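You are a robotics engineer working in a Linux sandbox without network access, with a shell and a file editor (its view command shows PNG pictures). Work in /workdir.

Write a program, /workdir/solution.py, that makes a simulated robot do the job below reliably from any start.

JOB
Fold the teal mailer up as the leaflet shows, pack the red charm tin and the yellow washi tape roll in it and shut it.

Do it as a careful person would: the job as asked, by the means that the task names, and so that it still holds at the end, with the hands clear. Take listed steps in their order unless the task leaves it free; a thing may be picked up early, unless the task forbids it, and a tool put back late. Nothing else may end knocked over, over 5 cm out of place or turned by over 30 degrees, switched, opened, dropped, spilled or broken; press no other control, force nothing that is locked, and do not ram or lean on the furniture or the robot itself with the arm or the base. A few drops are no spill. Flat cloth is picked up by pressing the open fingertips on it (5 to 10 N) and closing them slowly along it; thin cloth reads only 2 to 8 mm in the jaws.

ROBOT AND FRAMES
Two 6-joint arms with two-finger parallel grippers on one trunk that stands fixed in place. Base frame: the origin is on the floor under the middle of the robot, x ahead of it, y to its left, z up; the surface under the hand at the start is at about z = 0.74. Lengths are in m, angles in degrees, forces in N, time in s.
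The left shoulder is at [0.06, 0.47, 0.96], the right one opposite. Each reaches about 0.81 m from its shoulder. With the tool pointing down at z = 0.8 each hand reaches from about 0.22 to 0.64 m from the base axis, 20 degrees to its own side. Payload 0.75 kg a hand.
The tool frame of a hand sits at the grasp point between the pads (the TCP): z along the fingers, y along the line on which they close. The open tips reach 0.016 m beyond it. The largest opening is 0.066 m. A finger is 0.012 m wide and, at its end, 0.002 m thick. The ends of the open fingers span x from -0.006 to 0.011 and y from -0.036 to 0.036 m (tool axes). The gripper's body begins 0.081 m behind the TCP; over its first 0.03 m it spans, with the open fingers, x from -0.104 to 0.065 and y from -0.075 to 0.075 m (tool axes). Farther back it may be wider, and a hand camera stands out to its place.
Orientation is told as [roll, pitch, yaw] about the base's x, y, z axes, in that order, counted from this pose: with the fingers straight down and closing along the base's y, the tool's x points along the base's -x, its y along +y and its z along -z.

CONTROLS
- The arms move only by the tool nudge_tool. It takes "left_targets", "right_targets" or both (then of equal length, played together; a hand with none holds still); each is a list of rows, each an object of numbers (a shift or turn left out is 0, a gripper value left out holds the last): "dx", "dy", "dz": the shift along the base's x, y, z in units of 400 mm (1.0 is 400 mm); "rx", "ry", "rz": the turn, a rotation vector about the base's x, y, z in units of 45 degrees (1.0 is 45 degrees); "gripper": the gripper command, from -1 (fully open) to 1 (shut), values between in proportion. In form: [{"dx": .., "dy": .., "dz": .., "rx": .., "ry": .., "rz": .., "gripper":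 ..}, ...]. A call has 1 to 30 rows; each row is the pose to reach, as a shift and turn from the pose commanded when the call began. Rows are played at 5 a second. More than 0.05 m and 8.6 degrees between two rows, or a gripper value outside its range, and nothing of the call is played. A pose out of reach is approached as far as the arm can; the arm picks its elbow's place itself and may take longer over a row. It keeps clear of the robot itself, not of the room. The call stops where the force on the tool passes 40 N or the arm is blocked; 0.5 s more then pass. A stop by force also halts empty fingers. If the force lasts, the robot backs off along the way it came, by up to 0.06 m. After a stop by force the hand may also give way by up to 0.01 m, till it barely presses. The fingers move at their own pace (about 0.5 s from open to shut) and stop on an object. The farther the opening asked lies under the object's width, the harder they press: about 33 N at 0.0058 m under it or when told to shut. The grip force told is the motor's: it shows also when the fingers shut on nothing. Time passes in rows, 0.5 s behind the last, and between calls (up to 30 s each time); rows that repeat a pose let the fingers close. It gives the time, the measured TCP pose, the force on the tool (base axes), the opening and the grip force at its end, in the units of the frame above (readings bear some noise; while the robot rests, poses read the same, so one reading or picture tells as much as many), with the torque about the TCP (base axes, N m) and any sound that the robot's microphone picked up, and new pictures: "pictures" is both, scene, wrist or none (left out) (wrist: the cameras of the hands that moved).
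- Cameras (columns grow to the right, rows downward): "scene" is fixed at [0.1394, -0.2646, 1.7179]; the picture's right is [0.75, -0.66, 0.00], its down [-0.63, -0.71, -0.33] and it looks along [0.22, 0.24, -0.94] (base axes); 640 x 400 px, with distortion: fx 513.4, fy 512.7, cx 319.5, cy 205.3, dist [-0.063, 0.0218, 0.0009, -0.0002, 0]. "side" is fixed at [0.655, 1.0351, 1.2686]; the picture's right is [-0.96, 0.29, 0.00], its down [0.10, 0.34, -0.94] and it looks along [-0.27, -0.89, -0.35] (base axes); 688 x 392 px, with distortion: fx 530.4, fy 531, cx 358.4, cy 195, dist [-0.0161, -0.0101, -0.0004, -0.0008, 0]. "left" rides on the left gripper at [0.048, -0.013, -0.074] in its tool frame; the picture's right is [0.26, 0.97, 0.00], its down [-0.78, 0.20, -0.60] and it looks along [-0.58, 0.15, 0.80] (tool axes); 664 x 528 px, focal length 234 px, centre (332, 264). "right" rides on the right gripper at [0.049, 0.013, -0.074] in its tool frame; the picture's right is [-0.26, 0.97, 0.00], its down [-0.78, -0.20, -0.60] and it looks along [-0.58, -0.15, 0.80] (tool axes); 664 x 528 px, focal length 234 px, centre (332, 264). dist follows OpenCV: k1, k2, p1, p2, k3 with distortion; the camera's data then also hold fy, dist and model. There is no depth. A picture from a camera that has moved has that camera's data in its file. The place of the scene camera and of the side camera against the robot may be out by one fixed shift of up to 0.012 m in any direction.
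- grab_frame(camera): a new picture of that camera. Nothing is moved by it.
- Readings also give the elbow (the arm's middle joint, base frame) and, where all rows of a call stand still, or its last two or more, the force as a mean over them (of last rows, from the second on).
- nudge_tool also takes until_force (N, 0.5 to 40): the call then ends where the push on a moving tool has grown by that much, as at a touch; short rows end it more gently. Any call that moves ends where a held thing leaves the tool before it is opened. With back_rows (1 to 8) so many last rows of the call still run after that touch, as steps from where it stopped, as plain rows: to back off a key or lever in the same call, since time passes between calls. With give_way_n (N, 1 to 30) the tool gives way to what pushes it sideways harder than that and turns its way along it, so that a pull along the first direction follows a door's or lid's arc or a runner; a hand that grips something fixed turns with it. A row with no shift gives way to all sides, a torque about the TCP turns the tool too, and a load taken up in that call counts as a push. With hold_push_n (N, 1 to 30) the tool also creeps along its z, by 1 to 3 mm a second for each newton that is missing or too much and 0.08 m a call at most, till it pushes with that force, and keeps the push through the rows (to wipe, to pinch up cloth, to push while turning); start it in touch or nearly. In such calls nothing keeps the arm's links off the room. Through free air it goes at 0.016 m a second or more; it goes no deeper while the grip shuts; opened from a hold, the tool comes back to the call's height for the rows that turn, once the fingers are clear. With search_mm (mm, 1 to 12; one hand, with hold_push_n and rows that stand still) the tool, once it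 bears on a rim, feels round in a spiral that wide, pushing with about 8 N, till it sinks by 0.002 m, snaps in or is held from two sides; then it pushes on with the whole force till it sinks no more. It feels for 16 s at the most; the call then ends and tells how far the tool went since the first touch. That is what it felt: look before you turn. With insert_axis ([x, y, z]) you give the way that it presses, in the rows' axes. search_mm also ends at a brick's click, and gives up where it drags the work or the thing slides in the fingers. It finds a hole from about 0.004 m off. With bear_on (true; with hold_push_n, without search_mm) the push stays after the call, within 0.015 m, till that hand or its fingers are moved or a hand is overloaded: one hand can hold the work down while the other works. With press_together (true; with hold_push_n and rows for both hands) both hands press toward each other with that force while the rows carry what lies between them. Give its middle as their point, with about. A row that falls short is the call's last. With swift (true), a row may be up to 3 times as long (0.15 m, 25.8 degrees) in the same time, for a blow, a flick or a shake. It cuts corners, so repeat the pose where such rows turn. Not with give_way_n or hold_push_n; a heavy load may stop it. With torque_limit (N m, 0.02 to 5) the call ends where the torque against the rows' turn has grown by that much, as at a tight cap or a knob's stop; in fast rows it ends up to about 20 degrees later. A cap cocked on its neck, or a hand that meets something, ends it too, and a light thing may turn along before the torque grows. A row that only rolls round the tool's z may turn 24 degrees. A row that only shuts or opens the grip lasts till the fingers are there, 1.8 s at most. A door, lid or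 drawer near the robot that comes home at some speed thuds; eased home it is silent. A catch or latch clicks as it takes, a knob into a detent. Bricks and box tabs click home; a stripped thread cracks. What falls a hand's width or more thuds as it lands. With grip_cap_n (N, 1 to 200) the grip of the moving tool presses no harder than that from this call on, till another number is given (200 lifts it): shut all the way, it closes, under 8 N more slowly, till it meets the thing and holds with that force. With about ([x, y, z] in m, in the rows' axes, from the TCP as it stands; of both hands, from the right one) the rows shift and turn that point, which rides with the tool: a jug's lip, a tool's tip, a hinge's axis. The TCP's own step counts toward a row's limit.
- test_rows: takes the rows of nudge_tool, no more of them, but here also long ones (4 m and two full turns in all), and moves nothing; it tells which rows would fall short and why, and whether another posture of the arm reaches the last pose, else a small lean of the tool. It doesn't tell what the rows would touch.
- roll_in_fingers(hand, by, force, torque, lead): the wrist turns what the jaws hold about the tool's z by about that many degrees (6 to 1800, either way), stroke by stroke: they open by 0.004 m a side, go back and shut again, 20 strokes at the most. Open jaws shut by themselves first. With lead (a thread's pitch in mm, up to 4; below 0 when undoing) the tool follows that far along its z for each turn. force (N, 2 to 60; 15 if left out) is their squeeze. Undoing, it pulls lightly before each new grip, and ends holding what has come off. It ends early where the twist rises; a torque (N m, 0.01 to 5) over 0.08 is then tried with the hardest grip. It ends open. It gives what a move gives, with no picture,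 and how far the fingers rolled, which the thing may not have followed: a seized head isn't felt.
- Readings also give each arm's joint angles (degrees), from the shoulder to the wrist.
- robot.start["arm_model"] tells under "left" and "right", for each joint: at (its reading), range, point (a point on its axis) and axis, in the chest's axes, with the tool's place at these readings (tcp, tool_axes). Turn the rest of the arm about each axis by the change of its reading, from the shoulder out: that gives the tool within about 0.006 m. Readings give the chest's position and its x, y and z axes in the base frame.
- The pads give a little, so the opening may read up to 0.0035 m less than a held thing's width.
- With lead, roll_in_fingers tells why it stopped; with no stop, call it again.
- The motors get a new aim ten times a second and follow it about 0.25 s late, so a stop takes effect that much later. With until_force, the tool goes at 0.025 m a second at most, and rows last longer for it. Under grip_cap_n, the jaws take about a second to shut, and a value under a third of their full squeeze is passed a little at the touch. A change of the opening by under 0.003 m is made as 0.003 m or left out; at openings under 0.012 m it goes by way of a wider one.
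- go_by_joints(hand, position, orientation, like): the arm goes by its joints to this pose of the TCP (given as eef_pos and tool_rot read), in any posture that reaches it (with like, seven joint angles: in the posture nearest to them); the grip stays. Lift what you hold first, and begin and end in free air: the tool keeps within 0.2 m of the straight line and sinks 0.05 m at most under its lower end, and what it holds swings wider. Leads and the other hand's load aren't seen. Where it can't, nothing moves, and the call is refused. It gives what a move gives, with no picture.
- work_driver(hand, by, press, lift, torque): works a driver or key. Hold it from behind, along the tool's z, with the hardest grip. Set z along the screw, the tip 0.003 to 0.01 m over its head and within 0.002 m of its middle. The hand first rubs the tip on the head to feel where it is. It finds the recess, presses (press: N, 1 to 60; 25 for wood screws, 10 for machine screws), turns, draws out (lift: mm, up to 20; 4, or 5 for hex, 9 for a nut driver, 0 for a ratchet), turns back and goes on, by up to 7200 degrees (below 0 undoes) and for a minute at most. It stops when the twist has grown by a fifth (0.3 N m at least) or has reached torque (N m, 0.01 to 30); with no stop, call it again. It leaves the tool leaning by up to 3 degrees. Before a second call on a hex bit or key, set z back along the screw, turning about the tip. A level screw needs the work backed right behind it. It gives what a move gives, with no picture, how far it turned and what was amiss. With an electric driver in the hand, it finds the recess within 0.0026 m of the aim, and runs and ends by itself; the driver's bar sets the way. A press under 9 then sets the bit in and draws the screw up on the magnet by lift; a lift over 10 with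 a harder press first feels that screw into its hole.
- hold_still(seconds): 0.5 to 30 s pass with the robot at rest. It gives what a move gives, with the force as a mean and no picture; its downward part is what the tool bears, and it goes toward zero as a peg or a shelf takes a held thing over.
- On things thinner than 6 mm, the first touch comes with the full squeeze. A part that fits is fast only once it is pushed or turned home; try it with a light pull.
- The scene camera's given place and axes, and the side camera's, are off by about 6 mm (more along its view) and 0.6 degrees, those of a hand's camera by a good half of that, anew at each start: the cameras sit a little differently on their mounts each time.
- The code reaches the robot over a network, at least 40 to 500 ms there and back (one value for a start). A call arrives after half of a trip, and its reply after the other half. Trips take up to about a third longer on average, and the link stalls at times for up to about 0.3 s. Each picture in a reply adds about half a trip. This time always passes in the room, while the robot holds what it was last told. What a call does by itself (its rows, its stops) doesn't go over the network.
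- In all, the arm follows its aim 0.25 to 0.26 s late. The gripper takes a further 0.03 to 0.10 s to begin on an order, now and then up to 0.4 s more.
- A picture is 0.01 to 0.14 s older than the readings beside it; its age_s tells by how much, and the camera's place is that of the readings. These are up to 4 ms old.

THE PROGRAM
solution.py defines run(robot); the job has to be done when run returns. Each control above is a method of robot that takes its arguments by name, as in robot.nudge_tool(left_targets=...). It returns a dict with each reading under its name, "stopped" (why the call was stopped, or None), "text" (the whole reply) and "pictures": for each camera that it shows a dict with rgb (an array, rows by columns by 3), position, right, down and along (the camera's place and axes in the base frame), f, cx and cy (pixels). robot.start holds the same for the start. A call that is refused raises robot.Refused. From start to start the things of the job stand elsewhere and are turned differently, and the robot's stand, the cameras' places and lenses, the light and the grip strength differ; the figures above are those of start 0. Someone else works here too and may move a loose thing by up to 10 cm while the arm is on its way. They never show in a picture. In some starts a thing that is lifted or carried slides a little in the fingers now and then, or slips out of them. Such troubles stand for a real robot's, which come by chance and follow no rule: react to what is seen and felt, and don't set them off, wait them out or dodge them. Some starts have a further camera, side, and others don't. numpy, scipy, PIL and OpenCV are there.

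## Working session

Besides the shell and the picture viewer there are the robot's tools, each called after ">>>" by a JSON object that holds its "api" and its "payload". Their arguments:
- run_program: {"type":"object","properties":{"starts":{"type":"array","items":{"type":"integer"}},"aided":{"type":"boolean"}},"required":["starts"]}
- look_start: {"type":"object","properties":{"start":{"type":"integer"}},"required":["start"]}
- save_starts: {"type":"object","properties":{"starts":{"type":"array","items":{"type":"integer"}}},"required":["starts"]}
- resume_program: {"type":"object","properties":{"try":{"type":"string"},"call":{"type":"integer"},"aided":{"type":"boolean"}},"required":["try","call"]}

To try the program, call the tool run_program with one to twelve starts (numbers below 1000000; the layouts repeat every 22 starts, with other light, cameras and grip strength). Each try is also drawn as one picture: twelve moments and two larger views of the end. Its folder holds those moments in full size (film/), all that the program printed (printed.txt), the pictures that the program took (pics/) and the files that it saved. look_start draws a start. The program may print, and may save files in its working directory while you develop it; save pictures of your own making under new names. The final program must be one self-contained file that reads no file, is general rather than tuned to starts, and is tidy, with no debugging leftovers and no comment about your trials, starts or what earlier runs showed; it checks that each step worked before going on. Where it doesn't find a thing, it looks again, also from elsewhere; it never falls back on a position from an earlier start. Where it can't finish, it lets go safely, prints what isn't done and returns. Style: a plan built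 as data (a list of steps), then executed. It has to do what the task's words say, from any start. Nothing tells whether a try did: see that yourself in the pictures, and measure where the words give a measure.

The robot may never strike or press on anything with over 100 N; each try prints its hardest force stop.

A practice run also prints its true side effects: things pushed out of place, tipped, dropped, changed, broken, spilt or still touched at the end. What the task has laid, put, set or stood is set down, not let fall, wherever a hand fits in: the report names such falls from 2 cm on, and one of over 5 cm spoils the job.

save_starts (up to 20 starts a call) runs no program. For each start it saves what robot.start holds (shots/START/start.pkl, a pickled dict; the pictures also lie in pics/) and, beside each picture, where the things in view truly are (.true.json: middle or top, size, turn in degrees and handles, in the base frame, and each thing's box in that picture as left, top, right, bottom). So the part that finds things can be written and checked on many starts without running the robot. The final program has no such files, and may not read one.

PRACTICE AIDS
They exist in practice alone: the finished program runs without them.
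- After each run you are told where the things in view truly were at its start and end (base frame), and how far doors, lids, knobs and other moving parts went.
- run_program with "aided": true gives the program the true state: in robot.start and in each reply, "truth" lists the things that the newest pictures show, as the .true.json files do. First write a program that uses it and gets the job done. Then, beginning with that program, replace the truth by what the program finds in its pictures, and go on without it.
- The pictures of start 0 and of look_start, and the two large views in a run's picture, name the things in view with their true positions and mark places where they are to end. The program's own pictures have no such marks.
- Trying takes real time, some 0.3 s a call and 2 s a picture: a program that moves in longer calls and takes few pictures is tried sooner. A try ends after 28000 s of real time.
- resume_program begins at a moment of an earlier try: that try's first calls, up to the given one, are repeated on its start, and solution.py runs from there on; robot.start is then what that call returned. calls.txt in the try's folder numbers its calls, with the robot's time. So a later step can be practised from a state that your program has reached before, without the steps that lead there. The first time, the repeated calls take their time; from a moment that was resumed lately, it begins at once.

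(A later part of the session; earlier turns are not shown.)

>>> {"api": "run_program", "payload": {"starts": [12,14,15,17,18,20,21,2,9,16], "aided": true}}

```text
start 12: the program ran to its end; ended at 1036 s after 498 calls; force stops 0; side effects: none; picture: runs/070_start12/film.png
truly, at the start (base frame, m): teal mailer middle [0.35, -0.04, 0.741], turned -82.0 degrees; red charm tin middle [0.463, -0.404, 0.749], turned -70.0 degrees; teal mailer inside top [0.354, -0.04, 0.743], turned -82.0 degrees; yellow washi tape roll middle [0.433, 0.264, 0.748], turned -112.0 degrees; teal mailer left outer wall middle [0.333, 0.076, 0.741], turned to -0.0 degrees (shut 90.0, open 0.0); teal mailer left wall top middle [0.329, 0.109, 0.741], turned to 0.0 degrees (shut 90.0, open 0.0); teal mailer left inner wall middle [0.324, 0.141, 0.741], turned to 0.0 degrees (shut 90.0, open 0.0); teal mailer left back ear middle [0.418, 0.08, 0.741], turned to 0.0 degrees (shut 90.0, open 0.0); teal mailer right inner wall middle [0.376, -0.222, 0.741], turned to 0.0 degrees (shut 90.0, open 0.0); teal mailer left front ear middle [0.251, 0.057, 0.741], turned to -0.0 degrees (shut 90.0, open 0.0); teal mailer right wall top middle [0.371, -0.19, 0.741], turned to 0.0 degrees (shut 90.0, open 0.0); teal mailer right outer wall middle [0.367, -0.157, 0.741], turned to -0.0 degrees (shut 90.0, open 0.0); teal mailer back wall middle [0.435, -0.028, 0.741], turned to -0.0 degrees (shut 90.0, open 0.0); teal mailer front wall middle [0.265, -0.052, 0.741], turned to 0.0 degrees (shut 90.0, open 0.0); teal mailer right back ear middle [0.449, -0.137, 0.741], turned to 0.0 degrees (shut 90.0, open 0.0); teal mailer left lid wing middle [0.506, 0.081, 0.741], turned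 to 0.0 degrees (shut 90.0, open 0.0)
truly, at the end (base frame, m): teal mailer middle [0.34, -0.005, 0.741], turned -89.0 degrees; red charm tin middle [0.342, -0.035, 0.752], turned 3.0 degrees; teal mailer inside top [0.344, -0.005, 0.743], turned -89.0 degrees; yellow washi tape roll middle [0.337, 0.029, 0.751], turned -105.0 degrees; teal mailer right wall top middle [0.342, -0.091, 0.8], turned to 93.0 degrees (shut 90.0, open 0.0); teal mailer left wall top middle [0.338, 0.08, 0.801], turned to 90.1 degrees (shut 90.0, open 0.0); teal mailer right outer wall middle [0.343, -0.094, 0.771], turned to 89.5 degrees (shut 90.0, open 0.0); teal mailer right front ear middle [0.31, -0.091, 0.77], turned to 89.5 degrees (shut 90.0, open 0.0); teal mailer right inner wall middle [0.342, -0.087, 0.771], turned to 86.3 degrees (shut 90.0, open 0.0); teal mailer right lid wing middle [0.343, -0.081, 0.777], turned to 92.7 degrees (shut 90.0, open 0.0); teal mailer left outer wall middle [0.338, 0.083, 0.771], turned to 89.5 degrees (shut 90.0, open 0.0); teal mailer right back ear middle [0.373, -0.09, 0.769], turned to 89.5 degrees (shut 90.0, open 0.0); teal mailer left inner wall middle [0.338, 0.076, 0.771], turned to 89.2 degrees (shut 90.0, open 0.0); teal mailer left front ear middle [0.306, 0.079, 0.77], turned to 89.5 degrees (shut 90.0, open 0.0); teal mailer left back ear middle [0.369, 0.08, 0.769], turned to 89.5 degrees (shut 90.0, open 0.0); teal mailer left lid wing middle [0.339, 0.071, 0.777], turned to 92.4 degrees (shut 90.0, open 0.0)
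truly, parts that move: teal mailer left outer wall turns from 90 (shut) to 0 (open) degrees: -0 at the start, -0.1 to 90.7 on the way, 89.5 at the end; teal mailer left wall top turns from 90 (shut) to 0 (open) degrees: 0 at the start, -0.6 to 98.4 on the way, 90.1 at the end; teal mailer left inner wall turns from 90 (shut) to 0 (open) degrees: 0 at the start, 0 to 110.3 on the way, 89.2 at the end; teal mailer left back ear turns from 90 (shut) to 0 (open) degrees: 0 at the start, -21.9 to 145 on the way, 89.5 at the end; teal mailer right inner wall turns from 90 (shut) to 0 (open) degrees: 0 at the start, 0 to 107 on the way, 86.3 at the end; teal mailer left front ear turns from 90 (shut) to 0 (open) degrees: -0 at the start, -34.7 to 163.6 on the way, 89.5 at the end; teal mailer right wall top turns from 90 (shut) to 0 (open) degrees: 0 at the start, -0.5 to 99.4 on the way, 93 at the end; teal mailer right outer wall turns from 90 (shut) to 0 (open) degrees: -0 at the start, -0.1 to 90.5 on the way, 89.5 at the end
move the yellow washi tape roll out of the way: the yellow washi tape roll is not in the fingers
finished

start 14: the program ran to its end; ended at 1139 s after 557 calls; force stops 0; side effects: none; picture: runs/070_start14/film.png
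truly, at the start (base frame, m): teal mailer middle [0.339, 0.015, 0.741], turned -92.0 degrees; red charm tin middle [0.441, -0.289, 0.749], turned -128.0 degrees; teal mailer inside top [0.343, 0.015, 0.743], turned -92.0 degrees; yellow washi tape roll middle [0.452, 0.327, 0.748], turned -77.0 degrees; teal mailer left outer wall middle [0.343, 0.133, 0.741], turned to -0.0 degrees (shut 90.0, open 0.0); teal mailer left wall top middle [0.344, 0.165, 0.741], turned to 0.0 degrees (shut 90.0, open 0.0); teal mailer left inner wall middle [0.345, 0.198, 0.741], turned to 0.0 degrees (shut 90.0, open 0.0); teal mailer left front ear middle [0.258, 0.127, 0.741], turned to -0.0 degrees (shut 90.0, open 0.0); teal mailer left back ear middle [0.427, 0.122, 0.741], turned to 0.0 degrees (shut 90.0, open 0.0); teal mailer front wall middle [0.253, 0.018, 0.741], turned to 0.0 degrees (shut 90.0, open 0.0); teal mailer back wall middle [0.425, 0.012, 0.741], turned to -0.0 degrees (shut 90.0, open 0.0); teal mailer left lid wing middle [0.513, 0.107, 0.741], turned to 0.0 degrees (shut 90.0, open 0.0); teal mailer right front ear middle [0.25, -0.092, 0.741], turned to -0.0 degrees (shut 90.0, open 0.0); teal mailer lid middle [0.509, 0.009, 0.741], turned to -0.0 degrees (shut 90.0, open 0.0); teal mailer right outer wall middle [0.335, -0.103, 0.741], turned to -0.0 degrees (shut 90.0, open 0.0); teal mailer right wall top middle [0.334, -0.136, 0.741], turned to 0.0 degrees (shut 90.0, open 0.0)
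truly, at the end (base frame, m): teal mailer middle [0.242, -0.009, 0.741], turned -91.0 degrees; red charm tin middle [0.253, -0.045, 0.752], turned 0.0 degrees; teal mailer inside top [0.246, -0.009, 0.743], turned -91.0 degrees; yellow washi tape roll middle [0.252, 0.022, 0.751], turned -78.0 degrees; teal mailer right lid wing middle [0.271, -0.085, 0.855], turned to 94.8 degrees (shut 90.0, open 0.0); teal mailer left lid wing middle [0.274, 0.066, 0.855], turned to 93.1 degrees (shut 90.0, open 0.0); teal mailer right wall top middle [0.24, -0.094, 0.8], turned to 93.0 degrees (shut 90.0, open 0.0); teal mailer right back ear middle [0.271, -0.095, 0.769], turned to 89.5 degrees (shut 90.0, open 0.0); teal mailer left wall top middle [0.244, 0.076, 0.801], turned to 90.4 degrees (shut 90.0, open 0.0); teal mailer right outer wall middle [0.24, -0.097, 0.771], turned to 89.5 degrees (shut 90.0, open 0.0); teal mailer right inner wall middle [0.24, -0.09, 0.771], turned to 86.3 degrees (shut 90.0, open 0.0); teal mailer left back ear middle [0.275, 0.076, 0.769], turned to 89.5 degrees (shut 90.0, open 0.0); teal mailer left outer wall middle [0.244, 0.08, 0.771], turned to 89.5 degrees (shut 90.0, open 0.0); teal mailer left inner wall middle [0.244, 0.073, 0.771], turned to 88.9 degrees (shut 90.0, open 0.0); teal mailer right front ear middle [0.208, -0.093, 0.77], turned to 89.5 degrees (shut 90.0, open 0.0); teal mailer left front ear middle [0.213, 0.077, 0.77], turned to 89.5 degrees (shut 90.0, open 0.0)
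truly, parts that move: teal mailer left outer wall turns from 90 (shut) to 0 (open) degrees: -0 at the start, -0.1 to 90.9 on the way, 89.5 at the end; teal mailer left wall top turns from 90 (shut) to 0 (open) degrees: 0 at the start, -0.5 to 98.3 on the way, 90.4 at the end; teal mailer left inner wall turns from 90 (shut) to 0 (open) degrees: 0 at the start, 0 to 108.7 on the way, 88.9 at the end; teal mailer left front ear turns from 90 (shut) to 0 (open) degrees: -0 at the start, -31.4 to 162.7 on the way, 89.5 at the end; teal mailer left back ear turns from 90 (shut) to 0 (open) degrees: 0 at the start, -18.3 to 150 on the way, 89.5 at the end; teal mailer front wall turns from 90 (shut) to 0 (open) degrees: 0 at the start, 0 to 147 on the way, 89.7 at the end; teal mailer back wall turns from 90 (shut) to 0 (open) degrees: -0 at the start, -0 to 144.3 on the way, 91.3 at the end; teal mailer left lid wing turns from 90 (shut) to 0 (open) degrees: 0 at the start, 0 to 159.5 on the way, 93.1 at the end
tuck the lid in: the mailer is not seen where it should be
tuck the lid in: the mailer is not seen where it should be
tuck the lid in: the mailer is not seen where it should be
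tuck the lid in: the mailer is not seen where it should be
Not done: tuck the lid in

start 15: the program ran to its end; ended at 1010 s after 497 calls; force stops 0; side effects: none; picture: runs/070_start15/film.png
truly, at the start (base frame, m): teal mailer middle [0.265, -0.03, 0.741], turned -79.0 degrees; red charm tin middle [0.351, -0.346, 0.749], turned -56.0 degrees; teal mailer inside top [0.269, -0.029, 0.743], turned -79.0 degrees; yellow washi tape roll middle [0.336, 0.278, 0.748], turned -79.0 degrees; teal mailer right inner wall middle [0.301, -0.21, 0.741], turned to 0.0 degrees (shut 90.0, open 0.0); teal mailer right wall top middle [0.295, -0.178, 0.741], turned to 0.0 degrees (shut 90.0, open 0.0); teal mailer right back ear middle [0.37, -0.121, 0.741], turned to 0.0 degrees (shut 90.0, open 0.0); teal mailer right outer wall middle [0.288, -0.146, 0.741], turned to -0.0 degrees (shut 90.0, open 0.0); teal mailer right lid wing middle [0.452, -0.093, 0.741], turned to 0.0 degrees (shut 90.0, open 0.0); teal mailer right front ear middle [0.204, -0.155, 0.741], turned to -0.0 degrees (shut 90.0, open 0.0); teal mailer left back ear middle [0.326, 0.094, 0.741], turned to 0.0 degrees (shut 90.0, open 0.0); teal mailer left lid wing middle [0.413, 0.101, 0.741], turned to 0.0 degrees (shut 90.0, open 0.0); teal mailer back wall middle [0.349, -0.013, 0.741], turned to -0.0 degrees (shut 90.0, open 0.0); teal mailer left outer wall middle [0.241, 0.085, 0.741], turned to -0.0 degrees (shut 90.0, open 0.0); teal mailer left wall top middle [0.235, 0.118, 0.741], turned to 0.0 degrees (shut 90.0, open 0.0); teal mailer lid middle [0.432, 0.004, 0.741], turned to -0.0 degrees (shut 90.0, open 0.0)
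truly, at the end (base frame, m): teal mailer middle [0.335, -0.008, 0.741], turned -90.0 degrees; red charm tin middle [0.344, -0.036, 0.752], turned 4.0 degrees; teal mailer inside top [0.339, -0.008, 0.743], turned -90.0 degrees; yellow washi tape roll middle [0.337, 0.026, 0.751], turned -72.0 degrees; teal mailer right wall top middle [0.335, -0.093, 0.8], turned to 92.9 degrees (shut 90.0, open 0.0); teal mailer left wall top middle [0.335, 0.077, 0.801], turned to 90.1 degrees (shut 90.0, open 0.0); teal mailer right outer wall middle [0.335, -0.097, 0.771], turned to 89.5 degrees (shut 90.0, open 0.0); teal mailer left outer wall middle [0.335, 0.081, 0.771], turned to 89.5 degrees (shut 90.0, open 0.0); teal mailer right inner wall middle [0.335, -0.089, 0.771], turned to 86.4 degrees (shut 90.0, open 0.0); teal mailer right front ear middle [0.303, -0.093, 0.77], turned to 89.5 degrees (shut 90.0, open 0.0); teal mailer right lid wing middle [0.335, -0.084, 0.777], turned to 92.9 degrees (shut 90.0, open 0.0); teal mailer right back ear middle [0.366, -0.093, 0.769], turned to 89.5 degrees (shut 90.0, open 0.0); teal mailer left inner wall middle [0.335, 0.073, 0.771], turned to 89.2 degrees (shut 90.0, open 0.0); teal mailer left front ear middle [0.304, 0.077, 0.77], turned to 89.5 degrees (shut 90.0, open 0.0); teal mailer left lid wing middle [0.336, 0.068, 0.777], turned to 91.5 degrees (shut 90.0, open 0.0); teal mailer left back ear middle [0.366, 0.077, 0.769], turned to 89.5 degrees (shut 90.0, open 0.0)
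truly, parts that move: teal mailer right inner wall turns from 90 (shut) to 0 (open) degrees: 0 at the start, 0 to 110 on the way, 86.4 at the end; teal mailer right wall top turns from 90 (shut) to 0 (open) degrees: 0 at the start, -0.5 to 99.1 on the way, 92.9 at the end; teal mailer right back ear turns from 90 (shut) to 0 (open) degrees: 0 at the start, -21.2 to 147.9 on the way, 89.5 at the end; teal mailer right outer wall turns from 90 (shut) to 0 (open) degrees: -0 at the start, -0.1 to 90.5 on the way, 89.5 at the end; teal mailer right lid wing turns from 90 (shut) to 0 (open) degrees: 0 at the start, 0 to 158.6 on the way, 92.9 at the end; teal mailer right front ear turns from 90 (shut) to 0 (open) degrees: -0 at the start, -46 to 161.7 on the way, 89.5 at the end; teal mailer left back ear turns from 90 (shut) to 0 (open) degrees: 0 at the start, -18.4 to 145.8 on the way, 89.5 at the end; teal mailer left lid wing turns from 90 (shut) to 0 (open) degrees: 0 at the start, 0 to 156.1 on the way, 91.5 at the end
finished

start 17: the program ran to its end; ended at 884 s after 496 calls; force stops 0; side effects: none; picture: runs/070_start17/film.png
truly, at the start (base frame, m): teal mailer middle [0.31, -0.105, 0.741], turned -86.0 degrees; red charm tin middle [0.399, -0.434, 0.749], turned -114.0 degrees; teal mailer inside top [0.314, -0.105, 0.743], turned -86.0 degrees; yellow washi tape roll middle [0.414, 0.204, 0.748], turned -90.0 degrees; teal mailer right inner wall middle [0.322, -0.288, 0.741], turned to 0.0 degrees (shut 90.0, open 0.0); teal mailer left wall top middle [0.299, 0.045, 0.741], turned to 0.0 degrees (shut 90.0, open 0.0); teal mailer right wall top middle [0.32, -0.256, 0.741], turned to 0.0 degrees (shut 90.0, open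 0.0); teal mailer left inner wall middle [0.297, 0.077, 0.741], turned to 0.0 degrees (shut 90.0, open 0.0); teal mailer left back ear middle [0.387, 0.01, 0.741], turned to 0.0 degrees (shut 90.0, open 0.0); teal mailer left outer wall middle [0.302, 0.012, 0.741], turned to -0.0 degrees (shut 90.0, open 0.0); teal mailer right outer wall middle [0.318, -0.223, 0.741], turned to -0.0 degrees (shut 90.0, open 0.0); teal mailer right front ear middle [0.233, -0.221, 0.741], turned to -0.0 degrees (shut 90.0, open 0.0); teal mailer right back ear middle [0.402, -0.209, 0.741], turned to 0.0 degrees (shut 90.0, open 0.0); teal mailer left lid wing middle [0.474, 0.005, 0.741], turned to 0.0 degrees (shut 90.0, open 0.0); teal mailer left front ear middle [0.218, -0.002, 0.741], turned to -0.0 degrees (shut 90.0, open 0.0); teal mailer back wall middle [0.396, -0.1, 0.741], turned to -0.0 degrees (shut 90.0, open 0.0)
truly, at the end (base frame, m): teal mailer middle [0.339, -0.006, 0.741], turned -89.0 degrees; red charm tin middle [0.339, -0.036, 0.752], turned 3.0 degrees; teal mailer inside top [0.343, -0.006, 0.743], turned -89.0 degrees; yellow washi tape roll middle [0.338, 0.028, 0.751], turned -73.0 degrees; teal mailer right wall top middle [0.34, -0.091, 0.8], turned to 94.0 degrees (shut 90.0, open 0.0); teal mailer left wall top middle [0.338, 0.079, 0.8], turned to 91.7 degrees (shut 90.0, open 0.0); teal mailer right outer wall middle [0.341, -0.094, 0.771], turned to 89.6 degrees (shut 90.0, open 0.0); teal mailer left outer wall middle [0.338, 0.083, 0.771], turned to 89.5 degrees (shut 90.0, open 0.0); teal mailer right front ear middle [0.309, -0.092, 0.77], turned to 89.5 degrees (shut 90.0, open 0.0); teal mailer right inner wall middle [0.34, -0.087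, 0.771], turned to 85.3 degrees (shut 90.0, open 0.0); teal mailer right lid wing middle [0.341, -0.082, 0.777], turned to 93.1 degrees (shut 90.0, open 0.0); teal mailer right back ear middle [0.371, -0.091, 0.769], turned to 89.5 degrees (shut 90.0, open 0.0); teal mailer left inner wall middle [0.338, 0.075, 0.771], turned to 87.6 degrees (shut 90.0, open 0.0); teal mailer left front ear middle [0.306, 0.079, 0.77], turned to 89.5 degrees (shut 90.0, open 0.0); teal mailer left lid wing middle [0.339, 0.07, 0.777], turned to 91.6 degrees (shut 90.0, open 0.0); teal mailer left back ear middle [0.369, 0.08, 0.769], turned to 89.5 degrees (shut 90.0, open 0.0)
truly, parts that move: teal mailer right inner wall turns from 90 (shut) to 0 (open) degrees: 0 at the start, 0 to 98.7 on the way, 85.3 at the end; teal mailer left wall top turns from 90 (shut) to 0 (open) degrees: 0 at the start, -0.6 to 98.4 on the way, 91.7 at the end; teal mailer right wall top turns from 90 (shut) to 0 (open) degrees: 0 at the start, -0.6 to 99.3 on the way, 94 at the end; teal mailer left inner wall turns from 90 (shut) to 0 (open) degrees: 0 at the start, 0 to 102.9 on the way, 87.6 at the end; teal mailer left back ear turns from 90 (shut) to 0 (open) degrees: 0 at the start, -21.7 to 145.1 on the way, 89.5 at the end; teal mailer left outer wall turns from 90 (shut) to 0 (open) degrees: -0 at the start, -0.1 to 90.7 on the way, 89.5 at the end; teal mailer right outer wall turns from 90 (shut) to 0 (open) degrees: -0 at the start, -0.1 to 90.5 on the way, 89.6 at the end; teal mailer right front ear turns from 90 (shut) to 0 (open) degrees: -0 at the start, -36.8 to 159.1 on the way, 89.5 at the end
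finished

start 18: the program ran to its end; ended at 956 s after 523 calls; force stops 0; side effects: none; picture: runs/070_start18/film.png
truly, at the start (base frame, m): teal mailer middle [0.248, 0.009, 0.741], turned -98.0 degrees; red charm tin middle [0.378, -0.346, 0.749], turned -76.0 degrees; teal mailer inside top [0.252, 0.008, 0.743], turned -98.0 degrees; yellow washi tape roll middle [0.347, 0.338, 0.748], turned -62.0 degrees; teal mailer right lid wing middle [0.404, -0.113, 0.741], turned to 0.0 degrees (shut 90.0, open 0.0); teal mailer right back ear middle [0.317, -0.112, 0.741], turned to 0.0 degrees (shut 90.0, open 0.0); teal mailer lid middle [0.417, -0.015, 0.741], turned to -0.0 degrees (shut 90.0, open 0.0); teal mailer right inner wall middle [0.223, -0.173, 0.741], turned to 0.0 degrees (shut 90.0, open 0.0); teal mailer right wall top middle [0.227, -0.141, 0.741], turned to 0.0 degrees (shut 90.0, open 0.0); teal mailer tuck flap middle [0.497, -0.027, 0.741], turned to -0.0 degrees (shut 90.0, open 0.0); teal mailer left wall top middle [0.269, 0.158, 0.741], turned to 0.0 degrees (shut 90.0, open 0.0); teal mailer right outer wall middle [0.232, -0.108, 0.741], turned to -0.0 degrees (shut 90.0, open 0.0); teal mailer left inner wall middle [0.274, 0.19, 0.741], turned to 0.0 degrees (shut 90.0, open 0.0); teal mailer left back ear middle [0.348, 0.106, 0.741], turned to 0.0 degrees (shut 90.0, open 0.0); teal mailer left outer wall middle [0.265, 0.125, 0.741], turned to -0.0 degrees (shut 90.0, open 0.0); teal mailer back wall middle [0.334, -0.003, 0.741], turned to -0.0 degrees (shut 90.0, open 0.0)
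truly, at the end (base frame, m): teal mailer middle [0.275, -0.001, 0.741], turned -94.0 degrees; red charm tin middle [0.282, -0.035, 0.752], turned 2.0 degrees; teal mailer inside top [0.278, -0.002, 0.743], turned -94.0 degrees; yellow washi tape roll middle [0.282, 0.034, 0.751], turned -55.0 degrees; teal mailer left wall top middle [0.281, 0.084, 0.801], turned to 90.0 degrees (shut 90.0, open 0.0); teal mailer right wall top middle [0.268, -0.086, 0.8], turned to 92.8 degrees (shut 90.0, open 0.0); teal mailer left outer wall middle [0.281, 0.087, 0.771], turned to 89.5 degrees (shut 90.0, open 0.0); teal mailer right back ear middle [0.299, -0.089, 0.769], turned to 89.5 degrees (shut 90.0, open 0.0); teal mailer right outer wall middle [0.268, -0.09, 0.771], turned to 89.5 degrees (shut 90.0, open 0.0); teal mailer left inner wall middle [0.281, 0.08, 0.772], turned to 89.3 degrees (shut 90.0, open 0.0); teal mailer left back ear middle [0.312, 0.081, 0.769], turned to 89.5 degrees (shut 90.0, open 0.0); teal mailer left lid wing middle [0.281, 0.074, 0.777], turned to 93.6 degrees (shut 90.0, open 0.0); teal mailer left front ear middle [0.249, 0.086, 0.77], turned to 89.5 degrees (shut 90.0, open 0.0); teal mailer right inner wall middle [0.268, -0.082, 0.771], turned to 86.5 degrees (shut 90.0, open 0.0); teal mailer right lid wing middle [0.269, -0.077, 0.777], turned to 92.0 degrees (shut 90.0, open 0.0); teal mailer right front ear middle [0.236, -0.084, 0.77], turned to 89.5 degrees (shut 90.0, open 0.0)
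truly, parts that move: teal mailer right lid wing turns from 90 (shut) to 0 (open) degrees: 0 at the start, 0 to 157.9 on the way, 92 at the end; teal mailer right back ear turns from 90 (shut) to 0 (open) degrees: 0 at the start, -23 to 148.5 on the way, 89.5 at the end; teal mailer lid turns from 90 (shut) to 0 (open) degrees: -0 at the start, -3.8 to 91.2 on the way, 91.2 at the end; teal mailer right inner wall turns from 90 (shut) to 0 (open) degrees: 0 at the start, 0 to 110.7 on the way, 86.5 at the end; teal mailer right wall top turns from 90 (shut) to 0 (open) degrees: 0 at the start, -0.5 to 99.2 on the way, 92.8 at the end; teal mailer tuck flap turns from 90 (shut) to 0 (open) degrees: -0 at the start, -0.1 to 135.8 on the way, 88.4 at the end; teal mailer left wall top turns from 90 (shut) to 0 (open) degrees: 0 at the start, -0.6 to 98 on the way, 90 at the end; teal mailer right outer wall turns from 90 (shut) to 0 (open) degrees: -0 at the start, -0.1 to 90.5 on the way, 89.5 at the end
tuck the lid in: the mailer is not seen where it should be
tuck the lid in: the mailer is not seen where it should be
finished

start 20: the program ran to its end; ended at 1004 s after 507 calls; force stops 0; side effects: none; picture: runs/070_start20/film.png
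truly, at the start (base frame, m): teal mailer middle [0.298, -0.004, 0.741], turned -97.0 degrees; red charm tin middle [0.331, -0.314, 0.749], turned -78.0 degrees; teal mailer inside top [0.302, -0.004, 0.743], turned -97.0 degrees; yellow washi tape roll middle [0.397, 0.328, 0.748], turned -63.0 degrees; teal mailer left outer wall middle [0.312, 0.113, 0.741], turned to -0.0 degrees (shut 90.0, open 0.0); teal mailer left front ear middle [0.227, 0.116, 0.741], turned to -0.0 degrees (shut 90.0, open 0.0); teal mailer left wall top middle [0.317, 0.146, 0.741], turned to 0.0 degrees (shut 90.0, open 0.0); teal mailer right wall top middle [0.279, -0.153, 0.741], turned to 0.0 degrees (shut 90.0, open 0.0); teal mailer right inner wall middle [0.275, -0.185, 0.741], turned to 0.0 degrees (shut 90.0, open 0.0); teal mailer right outer wall middle [0.283, -0.121, 0.741], turned to -0.0 degrees (shut 90.0, open 0.0); teal mailer front wall middle [0.213, 0.007, 0.741], turned to 0.0 degrees (shut 90.0, open 0.0); teal mailer right back ear middle [0.368, -0.123, 0.741], turned to 0.0 degrees (shut 90.0, open 0.0); teal mailer left inner wall middle [0.321, 0.178, 0.741], turned to 0.0 degrees (shut 90.0, open 0.0); teal mailer left back ear middle [0.395, 0.095, 0.741], turned to 0.0 degrees (shut 90.0, open 0.0); teal mailer back wall middle [0.383, -0.014, 0.741], turned to -0.0 degrees (shut 90.0, open 0.0); teal mailer right front ear middle [0.2, -0.102, 0.741], turned to -0.0 degrees (shut 90.0, open 0.0)
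truly, at the end (base frame, m): teal mailer middle [0.338, -0.004, 0.741], turned -89.0 degrees; red charm tin middle [0.342, -0.035, 0.752], turned 5.0 degrees; teal mailer inside top [0.342, -0.004, 0.743], turned -89.0 degrees; yellow washi tape roll middle [0.337, 0.03, 0.751], turned -65.0 degrees; teal mailer right wall top middle [0.339, -0.089, 0.8], turned to 93.2 degrees (shut 90.0, open 0.0); teal mailer left wall top middle [0.337, 0.081, 0.801], turned to 90.4 degrees (shut 90.0, open 0.0); teal mailer right outer wall middle [0.339, -0.093, 0.771], turned to 89.5 degrees (shut 90.0, open 0.0); teal mailer right inner wall middle [0.339, -0.086, 0.771], turned to 86.1 degrees (shut 90.0, open 0.0); teal mailer right front ear middle [0.307, -0.09, 0.77], turned to 89.5 degrees (shut 90.0, open 0.0); teal mailer right lid wing middle [0.34, -0.08, 0.777], turned to 92.8 degrees (shut 90.0, open 0.0); teal mailer right back ear middle [0.37, -0.089, 0.769], turned to 89.5 degrees (shut 90.0, open 0.0); teal mailer left outer wall middle [0.337, 0.084, 0.771], turned to 89.5 degrees (shut 90.0, open 0.0); teal mailer left inner wall middle [0.337, 0.077, 0.771], turned to 88.9 degrees (shut 90.0, open 0.0); teal mailer left front ear middle [0.305, 0.08, 0.77], turned to 89.5 degrees (shut 90.0, open 0.0); teal mailer left back ear middle [0.368, 0.081, 0.769], turned to 89.5 degrees (shut 90.0, open 0.0); teal mailer left lid wing middle [0.338, 0.071, 0.777], turned to 93.4 degrees (shut 90.0, open 0.0)
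truly, parts that move: teal mailer left outer wall turns from 90 (shut) to 0 (open) degrees: -0 at the start, -0.1 to 90.7 on the way, 89.5 at the end; teal mailer left front ear turns from 90 (shut) to 0 (open) degrees: -0 at the start, -41.6 to 160.5 on the way, 89.5 at the end; teal mailer left wall top turns from 90 (shut) to 0 (open) degrees: 0 at the start, -0.6 to 98.6 on the way, 90.4 at the end; teal mailer right wall top turns from 90 (shut) to 0 (open) degrees: 0 at the start, -0.6 to 99.5 on the way, 93.2 at the end; teal mailer right inner wall turns from 90 (shut) to 0 (open) degrees: 0 at the start, 0 to 107.1 on the way, 86.1 at the end; teal mailer right outer wall turns from 90 (shut) to 0 (open) degrees: -0 at the start, -0.1 to 90.5 on the way, 89.5 at the end; teal mailer front wall turns from 90 (shut) to 0 (open) degrees: 0 at the start, 0 to 150.1 on the way, 89.4 at the end; teal mailer right back ear turns from 90 (shut) to 0 (open) degrees: 0 at the start, -21.3 to 146.1 on the way, 89.5 at the end
finished

start 21: the program ran to its end; ended at 977 s after 506 calls; force stops 0; side effects: none; picture: runs/070_start21/film.png
truly, at the start (base frame, m): teal mailer middle [0.249, -0.054, 0.741], turned -106.0 degrees; red charm tin middle [0.372, -0.353, 0.749], turned -59.0 degrees; teal mailer inside top [0.253, -0.055, 0.743], turned -106.0 degrees; yellow washi tape roll middle [0.368, 0.278, 0.748], turned -88.0 degrees; teal mailer left back ear middle [0.361, 0.029, 0.741], turned to 0.0 degrees (shut 90.0, open 0.0); teal mailer left outer wall middle [0.281, 0.06, 0.741], turned to -0.0 degrees (shut 90.0, open 0.0); teal mailer left wall top middle [0.29, 0.091, 0.741], turned to 0.0 degrees (shut 90.0, open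 0.0); teal mailer left inner wall middle [0.299, 0.122, 0.741], turned to 0.0 degrees (shut 90.0, open 0.0); teal mailer left lid wing middle [0.441, -0.006, 0.741], turned to 0.0 degrees (shut 90.0, open 0.0); teal mailer back wall middle [0.332, -0.077, 0.741], turned to -0.0 degrees (shut 90.0, open 0.0); teal mailer left front ear middle [0.198, 0.075, 0.741], turned to -0.0 degrees (shut 90.0, open 0.0); teal mailer lid middle [0.413, -0.101, 0.741], turned to -0.0 degrees (shut 90.0, open 0.0); teal mailer right lid wing middle [0.387, -0.196, 0.741], turned to 0.0 degrees (shut 90.0, open 0.0); teal mailer front wall middle [0.167, -0.03, 0.741], turned to 0.0 degrees (shut 90.0, open 0.0); teal mailer tuck flap middle [0.491, -0.123, 0.741], turned to -0.0 degrees (shut 90.0, open 0.0); teal mailer right back ear middle [0.3, -0.183, 0.741], turned to 0.0 degrees (shut 90.0, open 0.0)
truly, at the end (base frame, m): teal mailer middle [0.349, -0.002, 0.741], turned -87.0 degrees; red charm tin middle [0.354, -0.032, 0.752], turned 6.0 degrees; teal mailer inside top [0.353, -0.002, 0.743], turned -87.0 degrees; yellow washi tape roll middle [0.348, 0.031, 0.751], turned -74.0 degrees; teal mailer right wall top middle [0.353, -0.087, 0.8], turned to 92.8 degrees (shut 90.0, open 0.0); teal mailer left wall top middle [0.345, 0.083, 0.801], turned to 90.3 degrees (shut 90.0, open 0.0); teal mailer right outer wall middle [0.353, -0.09, 0.771], turned to 89.5 degrees (shut 90.0, open 0.0); teal mailer left outer wall middle [0.344, 0.086, 0.771], turned to 89.5 degrees (shut 90.0, open 0.0); teal mailer right inner wall middle [0.353, -0.083, 0.771], turned to 86.5 degrees (shut 90.0, open 0.0); teal mailer right lid wing middle [0.353, -0.078, 0.777], turned to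 91.8 degrees (shut 90.0, open 0.0); teal mailer right back ear middle [0.384, -0.086, 0.769], turned to 89.5 degrees (shut 90.0, open 0.0); teal mailer left inner wall middle [0.345, 0.079, 0.771], turned to 89.0 degrees (shut 90.0, open 0.0); teal mailer left front ear middle [0.313, 0.082, 0.77], turned to 89.5 degrees (shut 90.0, open 0.0); teal mailer left back ear middle [0.376, 0.084, 0.769], turned to 89.5 degrees (shut 90.0, open 0.0); teal mailer left lid wing middle [0.346, 0.074, 0.777], turned to 92.3 degrees (shut 90.0, open 0.0); teal mailer lid middle [0.349, -0.002, 0.798], turned to 91.2 degrees (shut 90.0, open 0.0)
truly, parts that move: teal mailer left back ear turns from 90 (shut) to 0 (open) degrees: 0 at the start, -22 to 147.6 on the way, 89.5 at the end; teal mailer left outer wall turns from 90 (shut) to 0 (open) degrees: -0 at the start, -0.1 to 90.6 on the way, 89.5 at the end; teal mailer left wall top turns from 90 (shut) to 0 (open) degrees: 0 at the start, -0.5 to 98.4 on the way, 90.3 at the end; teal mailer left inner wall turns from 90 (shut) to 0 (open) degrees: 0 at the start, 0 to 111.2 on the way, 89 at the end; teal mailer left lid wing turns from 90 (shut) to 0 (open) degrees: 0 at the start, 0 to 157.6 on the way, 92.3 at the end; teal mailer back wall turns from 90 (shut) to 0 (open) degrees: -0 at the start, -0 to 145.7 on the way, 90.9 at the end; teal mailer left front ear turns from 90 (shut) to 0 (open) degrees: -0 at the start, -29.3 to 159.4 on the way, 89.5 at the end; teal mailer lid turns from 90 (shut) to 0 (open) degrees: -0 at the start, -3.5 to 91.5 on the way, 91.2 at the end
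finished

start 2: the program ran to its end; ended at 1082 s after 532 calls; force stops 0; side effects: none; picture: runs/070_start2/film.png
truly, at the start (base frame, m): teal mailer middle [0.383, -0.106, 0.741], turned -102.0 degrees; red charm tin middle [0.483, -0.411, 0.749], turned -72.0 degrees; teal mailer inside top [0.387, -0.107, 0.743], turned -102.0 degrees; yellow washi tape roll middle [0.436, 0.234, 0.748], turned -87.0 degrees; teal mailer left front ear middle [0.323, 0.019, 0.741], turned to -0.0 degrees (shut 90.0, open 0.0); teal mailer front wall middle [0.3, -0.088, 0.741], turned to 0.0 degrees (shut 90.0, open 0.0); teal mailer right inner wall middle [0.346, -0.285, 0.741], turned to 0.0 degrees (shut 90.0, open 0.0); teal mailer left outer wall middle [0.408, 0.009, 0.741], turned to -0.0 degrees (shut 90.0, open 0.0); teal mailer left wall top middle [0.415, 0.042, 0.741], turned to 0.0 degrees (shut 90.0, open 0.0); teal mailer right wall top middle [0.352, -0.254, 0.741], turned to 0.0 degrees (shut 90.0, open 0.0); teal mailer left inner wall middle [0.421, 0.073, 0.741], turned to 0.0 degrees (shut 90.0, open 0.0); teal mailer right back ear middle [0.444, -0.231, 0.741], turned to 0.0 degrees (shut 90.0, open 0.0); teal mailer right outer wall middle [0.359, -0.222, 0.741], turned to -0.0 degrees (shut 90.0, open 0.0); teal mailer right lid wing middle [0.531, -0.238, 0.741], turned to 0.0 degrees (shut 90.0, open 0.0); teal mailer left back ear middle [0.489, -0.016, 0.741], turned to 0.0 degrees (shut 90.0, open 0.0); teal mailer right front ear middle [0.278, -0.196, 0.741], turned to -0.0 degrees (shut 90.0, open 0.0)
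truly, at the end (base frame, m): teal mailer middle [0.344, -0.002, 0.741], turned -89.0 degrees; red charm tin middle [0.346, -0.037, 0.752], turned 1.0 degrees; teal mailer inside top [0.348, -0.002, 0.743], turned -89.0 degrees; yellow washi tape roll middle [0.342, 0.029, 0.751], turned -74.0 degrees; teal mailer right wall top middle [0.345, -0.087, 0.8], turned to 92.9 degrees (shut 90.0, open 0.0); teal mailer left wall top middle [0.342, 0.083, 0.8], turned to 90.5 degrees (shut 90.0, open 0.0); teal mailer right outer wall middle [0.345, -0.091, 0.771], turned to 89.5 degrees (shut 90.0, open 0.0); teal mailer right inner wall middle [0.345, -0.083, 0.771], turned to 86.4 degrees (shut 90.0, open 0.0); teal mailer left outer wall middle [0.342, 0.086, 0.771], turned to 89.5 degrees (shut 90.0, open 0.0); teal mailer right front ear middle [0.313, -0.088, 0.77], turned to 89.5 degrees (shut 90.0, open 0.0); teal mailer right lid wing middle [0.345, -0.078, 0.777], turned to 93.6 degrees (shut 90.0, open 0.0); teal mailer right back ear middle [0.376, -0.087, 0.769], turned to 89.5 degrees (shut 90.0, open 0.0); teal mailer left inner wall middle [0.342, 0.079, 0.771], turned to 88.8 degrees (shut 90.0, open 0.0); teal mailer left back ear middle [0.373, 0.083, 0.769], turned to 89.5 degrees (shut 90.0, open 0.0); teal mailer left front ear middle [0.31, 0.083, 0.77], turned to 89.5 degrees (shut 90.0, open 0.0); teal mailer left lid wing middle [0.343, 0.074, 0.777], turned to 92.6 degrees (shut 90.0, open 0.0)
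truly, parts that move: teal mailer left front ear turns from 90 (shut) to 0 (open) degrees: -0 at the start, -26.2 to 160 on the way, 89.5 at the end; teal mailer front wall turns from 90 (shut) to 0 (open) degrees: 0 at the start, 0 to 145.6 on the way, 89.4 at the end; teal mailer right inner wall turns from 90 (shut) to 0 (open) degrees: 0 at the start, 0 to 107.8 on the way, 86.4 at the end; teal mailer left outer wall turns from 90 (shut) to 0 (open) degrees: -0 at the start, -0.1 to 91.3 on the way, 89.5 at the end; teal mailer left wall top turns from 90 (shut) to 0 (open) degrees: 0 at the start, -0.6 to 97.2 on the way, 90.5 at the end; teal mailer right wall top turns from 90 (shut) to 0 (open) degrees: 0 at the start, -0.5 to 99.6 on the way, 92.9 at the end; teal mailer left inner wall turns from 90 (shut) to 0 (open) degrees: 0 at the start, -0.1 to 111.3 on the way, 88.8 at the end; teal mailer right back ear turns from 90 (shut) to 0 (open) degrees: 0 at the start, -23.9 to 149.1 on the way, 89.5 at the end
finished

start 9: the program ran to its end; ended at 1057 s after 558 calls; force stops 0; side effects: none; picture: runs/070_start9/film.png
truly, at the start (base frame, m): teal mailer middle [0.344, -0.039, 0.741], turned -98.0 degrees; red charm tin middle [0.428, -0.336, 0.749], turned -58.0 degrees; teal mailer inside top [0.348, -0.04, 0.743], turned -98.0 degrees; yellow washi tape roll middle [0.489, 0.257, 0.748], turned -97.0 degrees; teal mailer right inner wall middle [0.317, -0.221, 0.741], turned to 0.0 degrees (shut 90.0, open 0.0); teal mailer right wall top middle [0.322, -0.189, 0.741], turned to 0.0 degrees (shut 90.0, open 0.0); teal mailer right outer wall middle [0.327, -0.156, 0.741], turned to -0.0 degrees (shut 90.0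, open 0.0); teal mailer right back ear middle [0.412, -0.16, 0.741], turned to 0.0 degrees (shut 90.0, open 0.0); teal mailer left wall top middle [0.365, 0.11, 0.741], turned to 0.0 degrees (shut 90.0, open 0.0); teal mailer left inner wall middle [0.37, 0.142, 0.741], turned to 0.0 degrees (shut 90.0, open 0.0); teal mailer left outer wall middle [0.361, 0.077, 0.741], turned to -0.0 degrees (shut 90.0, open 0.0); teal mailer left front ear middle [0.276, 0.082, 0.741], turned to -0.0 degrees (shut 90.0, open 0.0); teal mailer right lid wing middle [0.499, -0.161, 0.741], turned to 0.0 degrees (shut 90.0, open 0.0); teal mailer right front ear middle [0.244, -0.136, 0.741], turned to -0.0 degrees (shut 90.0, open 0.0); teal mailer left back ear middle [0.443, 0.057, 0.741], turned to 0.0 degrees (shut 90.0, open 0.0); teal mailer back wall middle [0.429, -0.052, 0.741], turned to -0.0 degrees (shut 90.0, open 0.0)
truly, at the end (base frame, m): teal mailer middle [0.355, 0.001, 0.741], turned -90.0 degrees; red charm tin middle [0.361, -0.03, 0.752], turned 3.0 degrees; teal mailer inside top [0.359, 0.001, 0.743], turned -90.0 degrees; yellow washi tape roll middle [0.356, 0.035, 0.751], turned -93.0 degrees; teal mailer right wall top middle [0.355, -0.084, 0.8], turned to 93.0 degrees (shut 90.0, open 0.0); teal mailer left wall top middle [0.354, 0.086, 0.8], turned to 90.6 degrees (shut 90.0, open 0.0); teal mailer right outer wall middle [0.355, -0.087, 0.771], turned to 89.5 degrees (shut 90.0, open 0.0); teal mailer left outer wall middle [0.354, 0.09, 0.771], turned to 89.5 degrees (shut 90.0, open 0.0); teal mailer right front ear middle [0.323, -0.084, 0.77], turned to 89.5 degrees (shut 90.0, open 0.0); teal mailer right inner wall middle [0.355, -0.08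, 0.771], turned to 86.3 degrees (shut 90.0, open 0.0); teal mailer right lid wing middle [0.355, -0.076, 0.776], turned to 90.4 degrees (shut 90.0, open 0.0); teal mailer right back ear middle [0.386, -0.084, 0.769], turned to 89.5 degrees (shut 90.0, open 0.0); teal mailer left front ear middle [0.322, 0.086, 0.77], turned to 89.5 degrees (shut 90.0, open 0.0); teal mailer left inner wall middle [0.354, 0.082, 0.771], turned to 88.7 degrees (shut 90.0, open 0.0); teal mailer left lid wing middle [0.355, 0.077, 0.777], turned to 92.8 degrees (shut 90.0, open 0.0); teal mailer left back ear middle [0.385, 0.086, 0.769], turned to 89.5 degrees (shut 90.0, open 0.0)
truly, parts that move: teal mailer right inner wall turns from 90 (shut) to 0 (open) degrees: 0 at the start, 0 to 106.1 on the way, 86.3 at the end; teal mailer right wall top turns from 90 (shut) to 0 (open) degrees: 0 at the start, -0.5 to 99.3 on the way, 93 at the end; teal mailer right outer wall turns from 90 (shut) to 0 (open) degrees: -0 at the start, -0 to 90.6 on the way, 89.5 at the end; teal mailer right back ear turns from 90 (shut) to 0 (open) degrees: 0 at the start, -22.7 to 143.7 on the way, 89.5 at the end; teal mailer left wall top turns from 90 (shut) to 0 (open) degrees: 0 at the start, -0.6 to 98.2 on the way, 90.6 at the end; teal mailer left inner wall turns from 90 (shut) to 0 (open) degrees: 0 at the start, 0 to 111.8 on the way, 88.7 at the end; teal mailer left outer wall turns from 90 (shut) to 0 (open) degrees: -0 at the start, -0.1 to 90.6 on the way, 89.5 at the end; teal mailer left front ear turns from 90 (shut) to 0 (open) degrees: -0 at the start, -28.1 to 161.2 on the way, 89.5 at the end
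tip the back wall up: left hand out of reach, approached as far as the arm can: row 4 (row 4: the arm would meet the robot's body; short by 0.004 m and 0.0 degrees)
tip the back wall up: left hand out of reach, approached as far as the arm can: row 9 (row 9: the arm would meet the robot's body; short by 0.003 m and 0.0 degrees)
finished

start 16: the program ran to its end; ended at 1014 s after 544 calls; force stops 0; side effects: none; picture: runs/070_start16/film.png
truly, at the start (base frame, m): teal mailer middle [0.349, 0.088, 0.741], turned -80.0 degrees; red charm tin middle [0.438, -0.181, 0.749], turned -80.0 degrees; teal mailer inside top [0.353, 0.089, 0.743], turned -80.0 degrees; yellow washi tape roll middle [0.427, 0.418, 0.748], turned -81.0 degrees; teal mailer right outer wall middle [0.37, -0.028, 0.741], turned to -0.0 degrees (shut 90.0, open 0.0); teal mailer right wall top middle [0.376, -0.061, 0.741], turned to 0.0 degrees (shut 90.0, open 0.0); teal mailer right inner wall middle [0.382, -0.092, 0.741], turned to 0.0 degrees (shut 90.0, open 0.0); teal mailer right front ear middle [0.285, -0.035, 0.741], turned to -0.0 degrees (shut 90.0, open 0.0); teal mailer right back ear middle [0.452, -0.005, 0.741], turned to 0.0 degrees (shut 90.0, open 0.0); teal mailer front wall middle [0.265, 0.073, 0.741], turned to 0.0 degrees (shut 90.0, open 0.0); teal mailer left lid wing middle [0.5, 0.215, 0.741], turned to 0.0 degrees (shut 90.0, open 0.0); teal mailer left back ear middle [0.413, 0.211, 0.741], turned to 0.0 degrees (shut 90.0, open 0.0); teal mailer left inner wall middle [0.317, 0.268, 0.741], turned to 0.0 degrees (shut 90.0, open 0.0); teal mailer back wall middle [0.434, 0.103, 0.741], turned to -0.0 degrees (shut 90.0,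 open 0.0); teal mailer left wall top middle [0.322, 0.236, 0.741], turned to 0.0 degrees (shut 90.0, open 0.0); teal mailer right lid wing middle [0.535, 0.021, 0.741], turned to 0.0 degrees (shut 90.0, open 0.0)
truly, at the end (base frame, m): teal mailer middle [0.346, 0.002, 0.741], turned -90.0 degrees; red charm tin middle [0.348, -0.027, 0.752], turned 0.0 degrees; teal mailer inside top [0.35, 0.002, 0.743], turned -90.0 degrees; yellow washi tape roll middle [0.345, 0.038, 0.751], turned -85.0 degrees; teal mailer left wall top middle [0.346, 0.088, 0.8], turned to 92.4 degrees (shut 90.0, open 0.0); teal mailer right wall top middle [0.346, -0.083, 0.8], turned to 92.5 degrees (shut 90.0, open 0.0); teal mailer right outer wall middle [0.346, -0.086, 0.771], turned to 89.5 degrees (shut 90.0, open 0.0); teal mailer left outer wall middle [0.346, 0.091, 0.771], turned to 89.5 degrees (shut 90.0, open 0.0); teal mailer right front ear middle [0.314, -0.083, 0.77], turned to 89.5 degrees (shut 90.0, open 0.0); teal mailer right inner wall middle [0.346, -0.079, 0.771], turned to 86.8 degrees (shut 90.0, open 0.0); teal mailer left inner wall middle [0.346, 0.084, 0.771], turned to 86.9 degrees (shut 90.0, open 0.0); teal mailer left front ear middle [0.314, 0.088, 0.77], turned to 89.5 degrees (shut 90.0, open 0.0); teal mailer left lid wing middle [0.347, 0.079, 0.777], turned to 90.3 degrees (shut 90.0, open 0.0); teal mailer right lid wing middle [0.346, -0.074, 0.777], turned to 92.5 degrees (shut 90.0, open 0.0); teal mailer right back ear middle [0.377, -0.083, 0.769], turned to 89.5 degrees (shut 90.0, open 0.0); teal mailer left back ear middle [0.377, 0.088, 0.769], turned to 89.5 degrees (shut 90.0, open 0.0)
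truly, parts that move: teal mailer right outer wall turns from 90 (shut) to 0 (open) degrees: -0 at the start, -0.1 to 90.5 on the way, 89.5 at the end; teal mailer right wall top turns from 90 (shut) to 0 (open) degrees: 0 at the start, -0.5 to 99.4 on the way, 92.5 at the end; teal mailer right inner wall turns from 90 (shut) to 0 (open) degrees: 0 at the start, 0 to 106 on the way, 86.8 at the end; teal mailer right front ear turns from 90 (shut) to 0 (open) degrees: -0 at the start, -28.6 to 163.7 on the way, 89.5 at the end; teal mailer right back ear turns from 90 (shut) to 0 (open) degrees: 0 at the start, -23.7 to 146.1 on the way, 89.5 at the end; teal mailer front wall turns from 90 (shut) to 0 (open) degrees: 0 at the start, 0 to 147.1 on the way, 89.1 at the end; teal mailer left lid wing turns from 90 (shut) to 0 (open) degrees: 0 at the start, 0 to 154.4 on the way, 90.3 at the end; teal mailer left back ear turns from 90 (shut) to 0 (open) degrees: 0 at the start, -21.2 to 141 on the way, 89.5 at the end
finished
```

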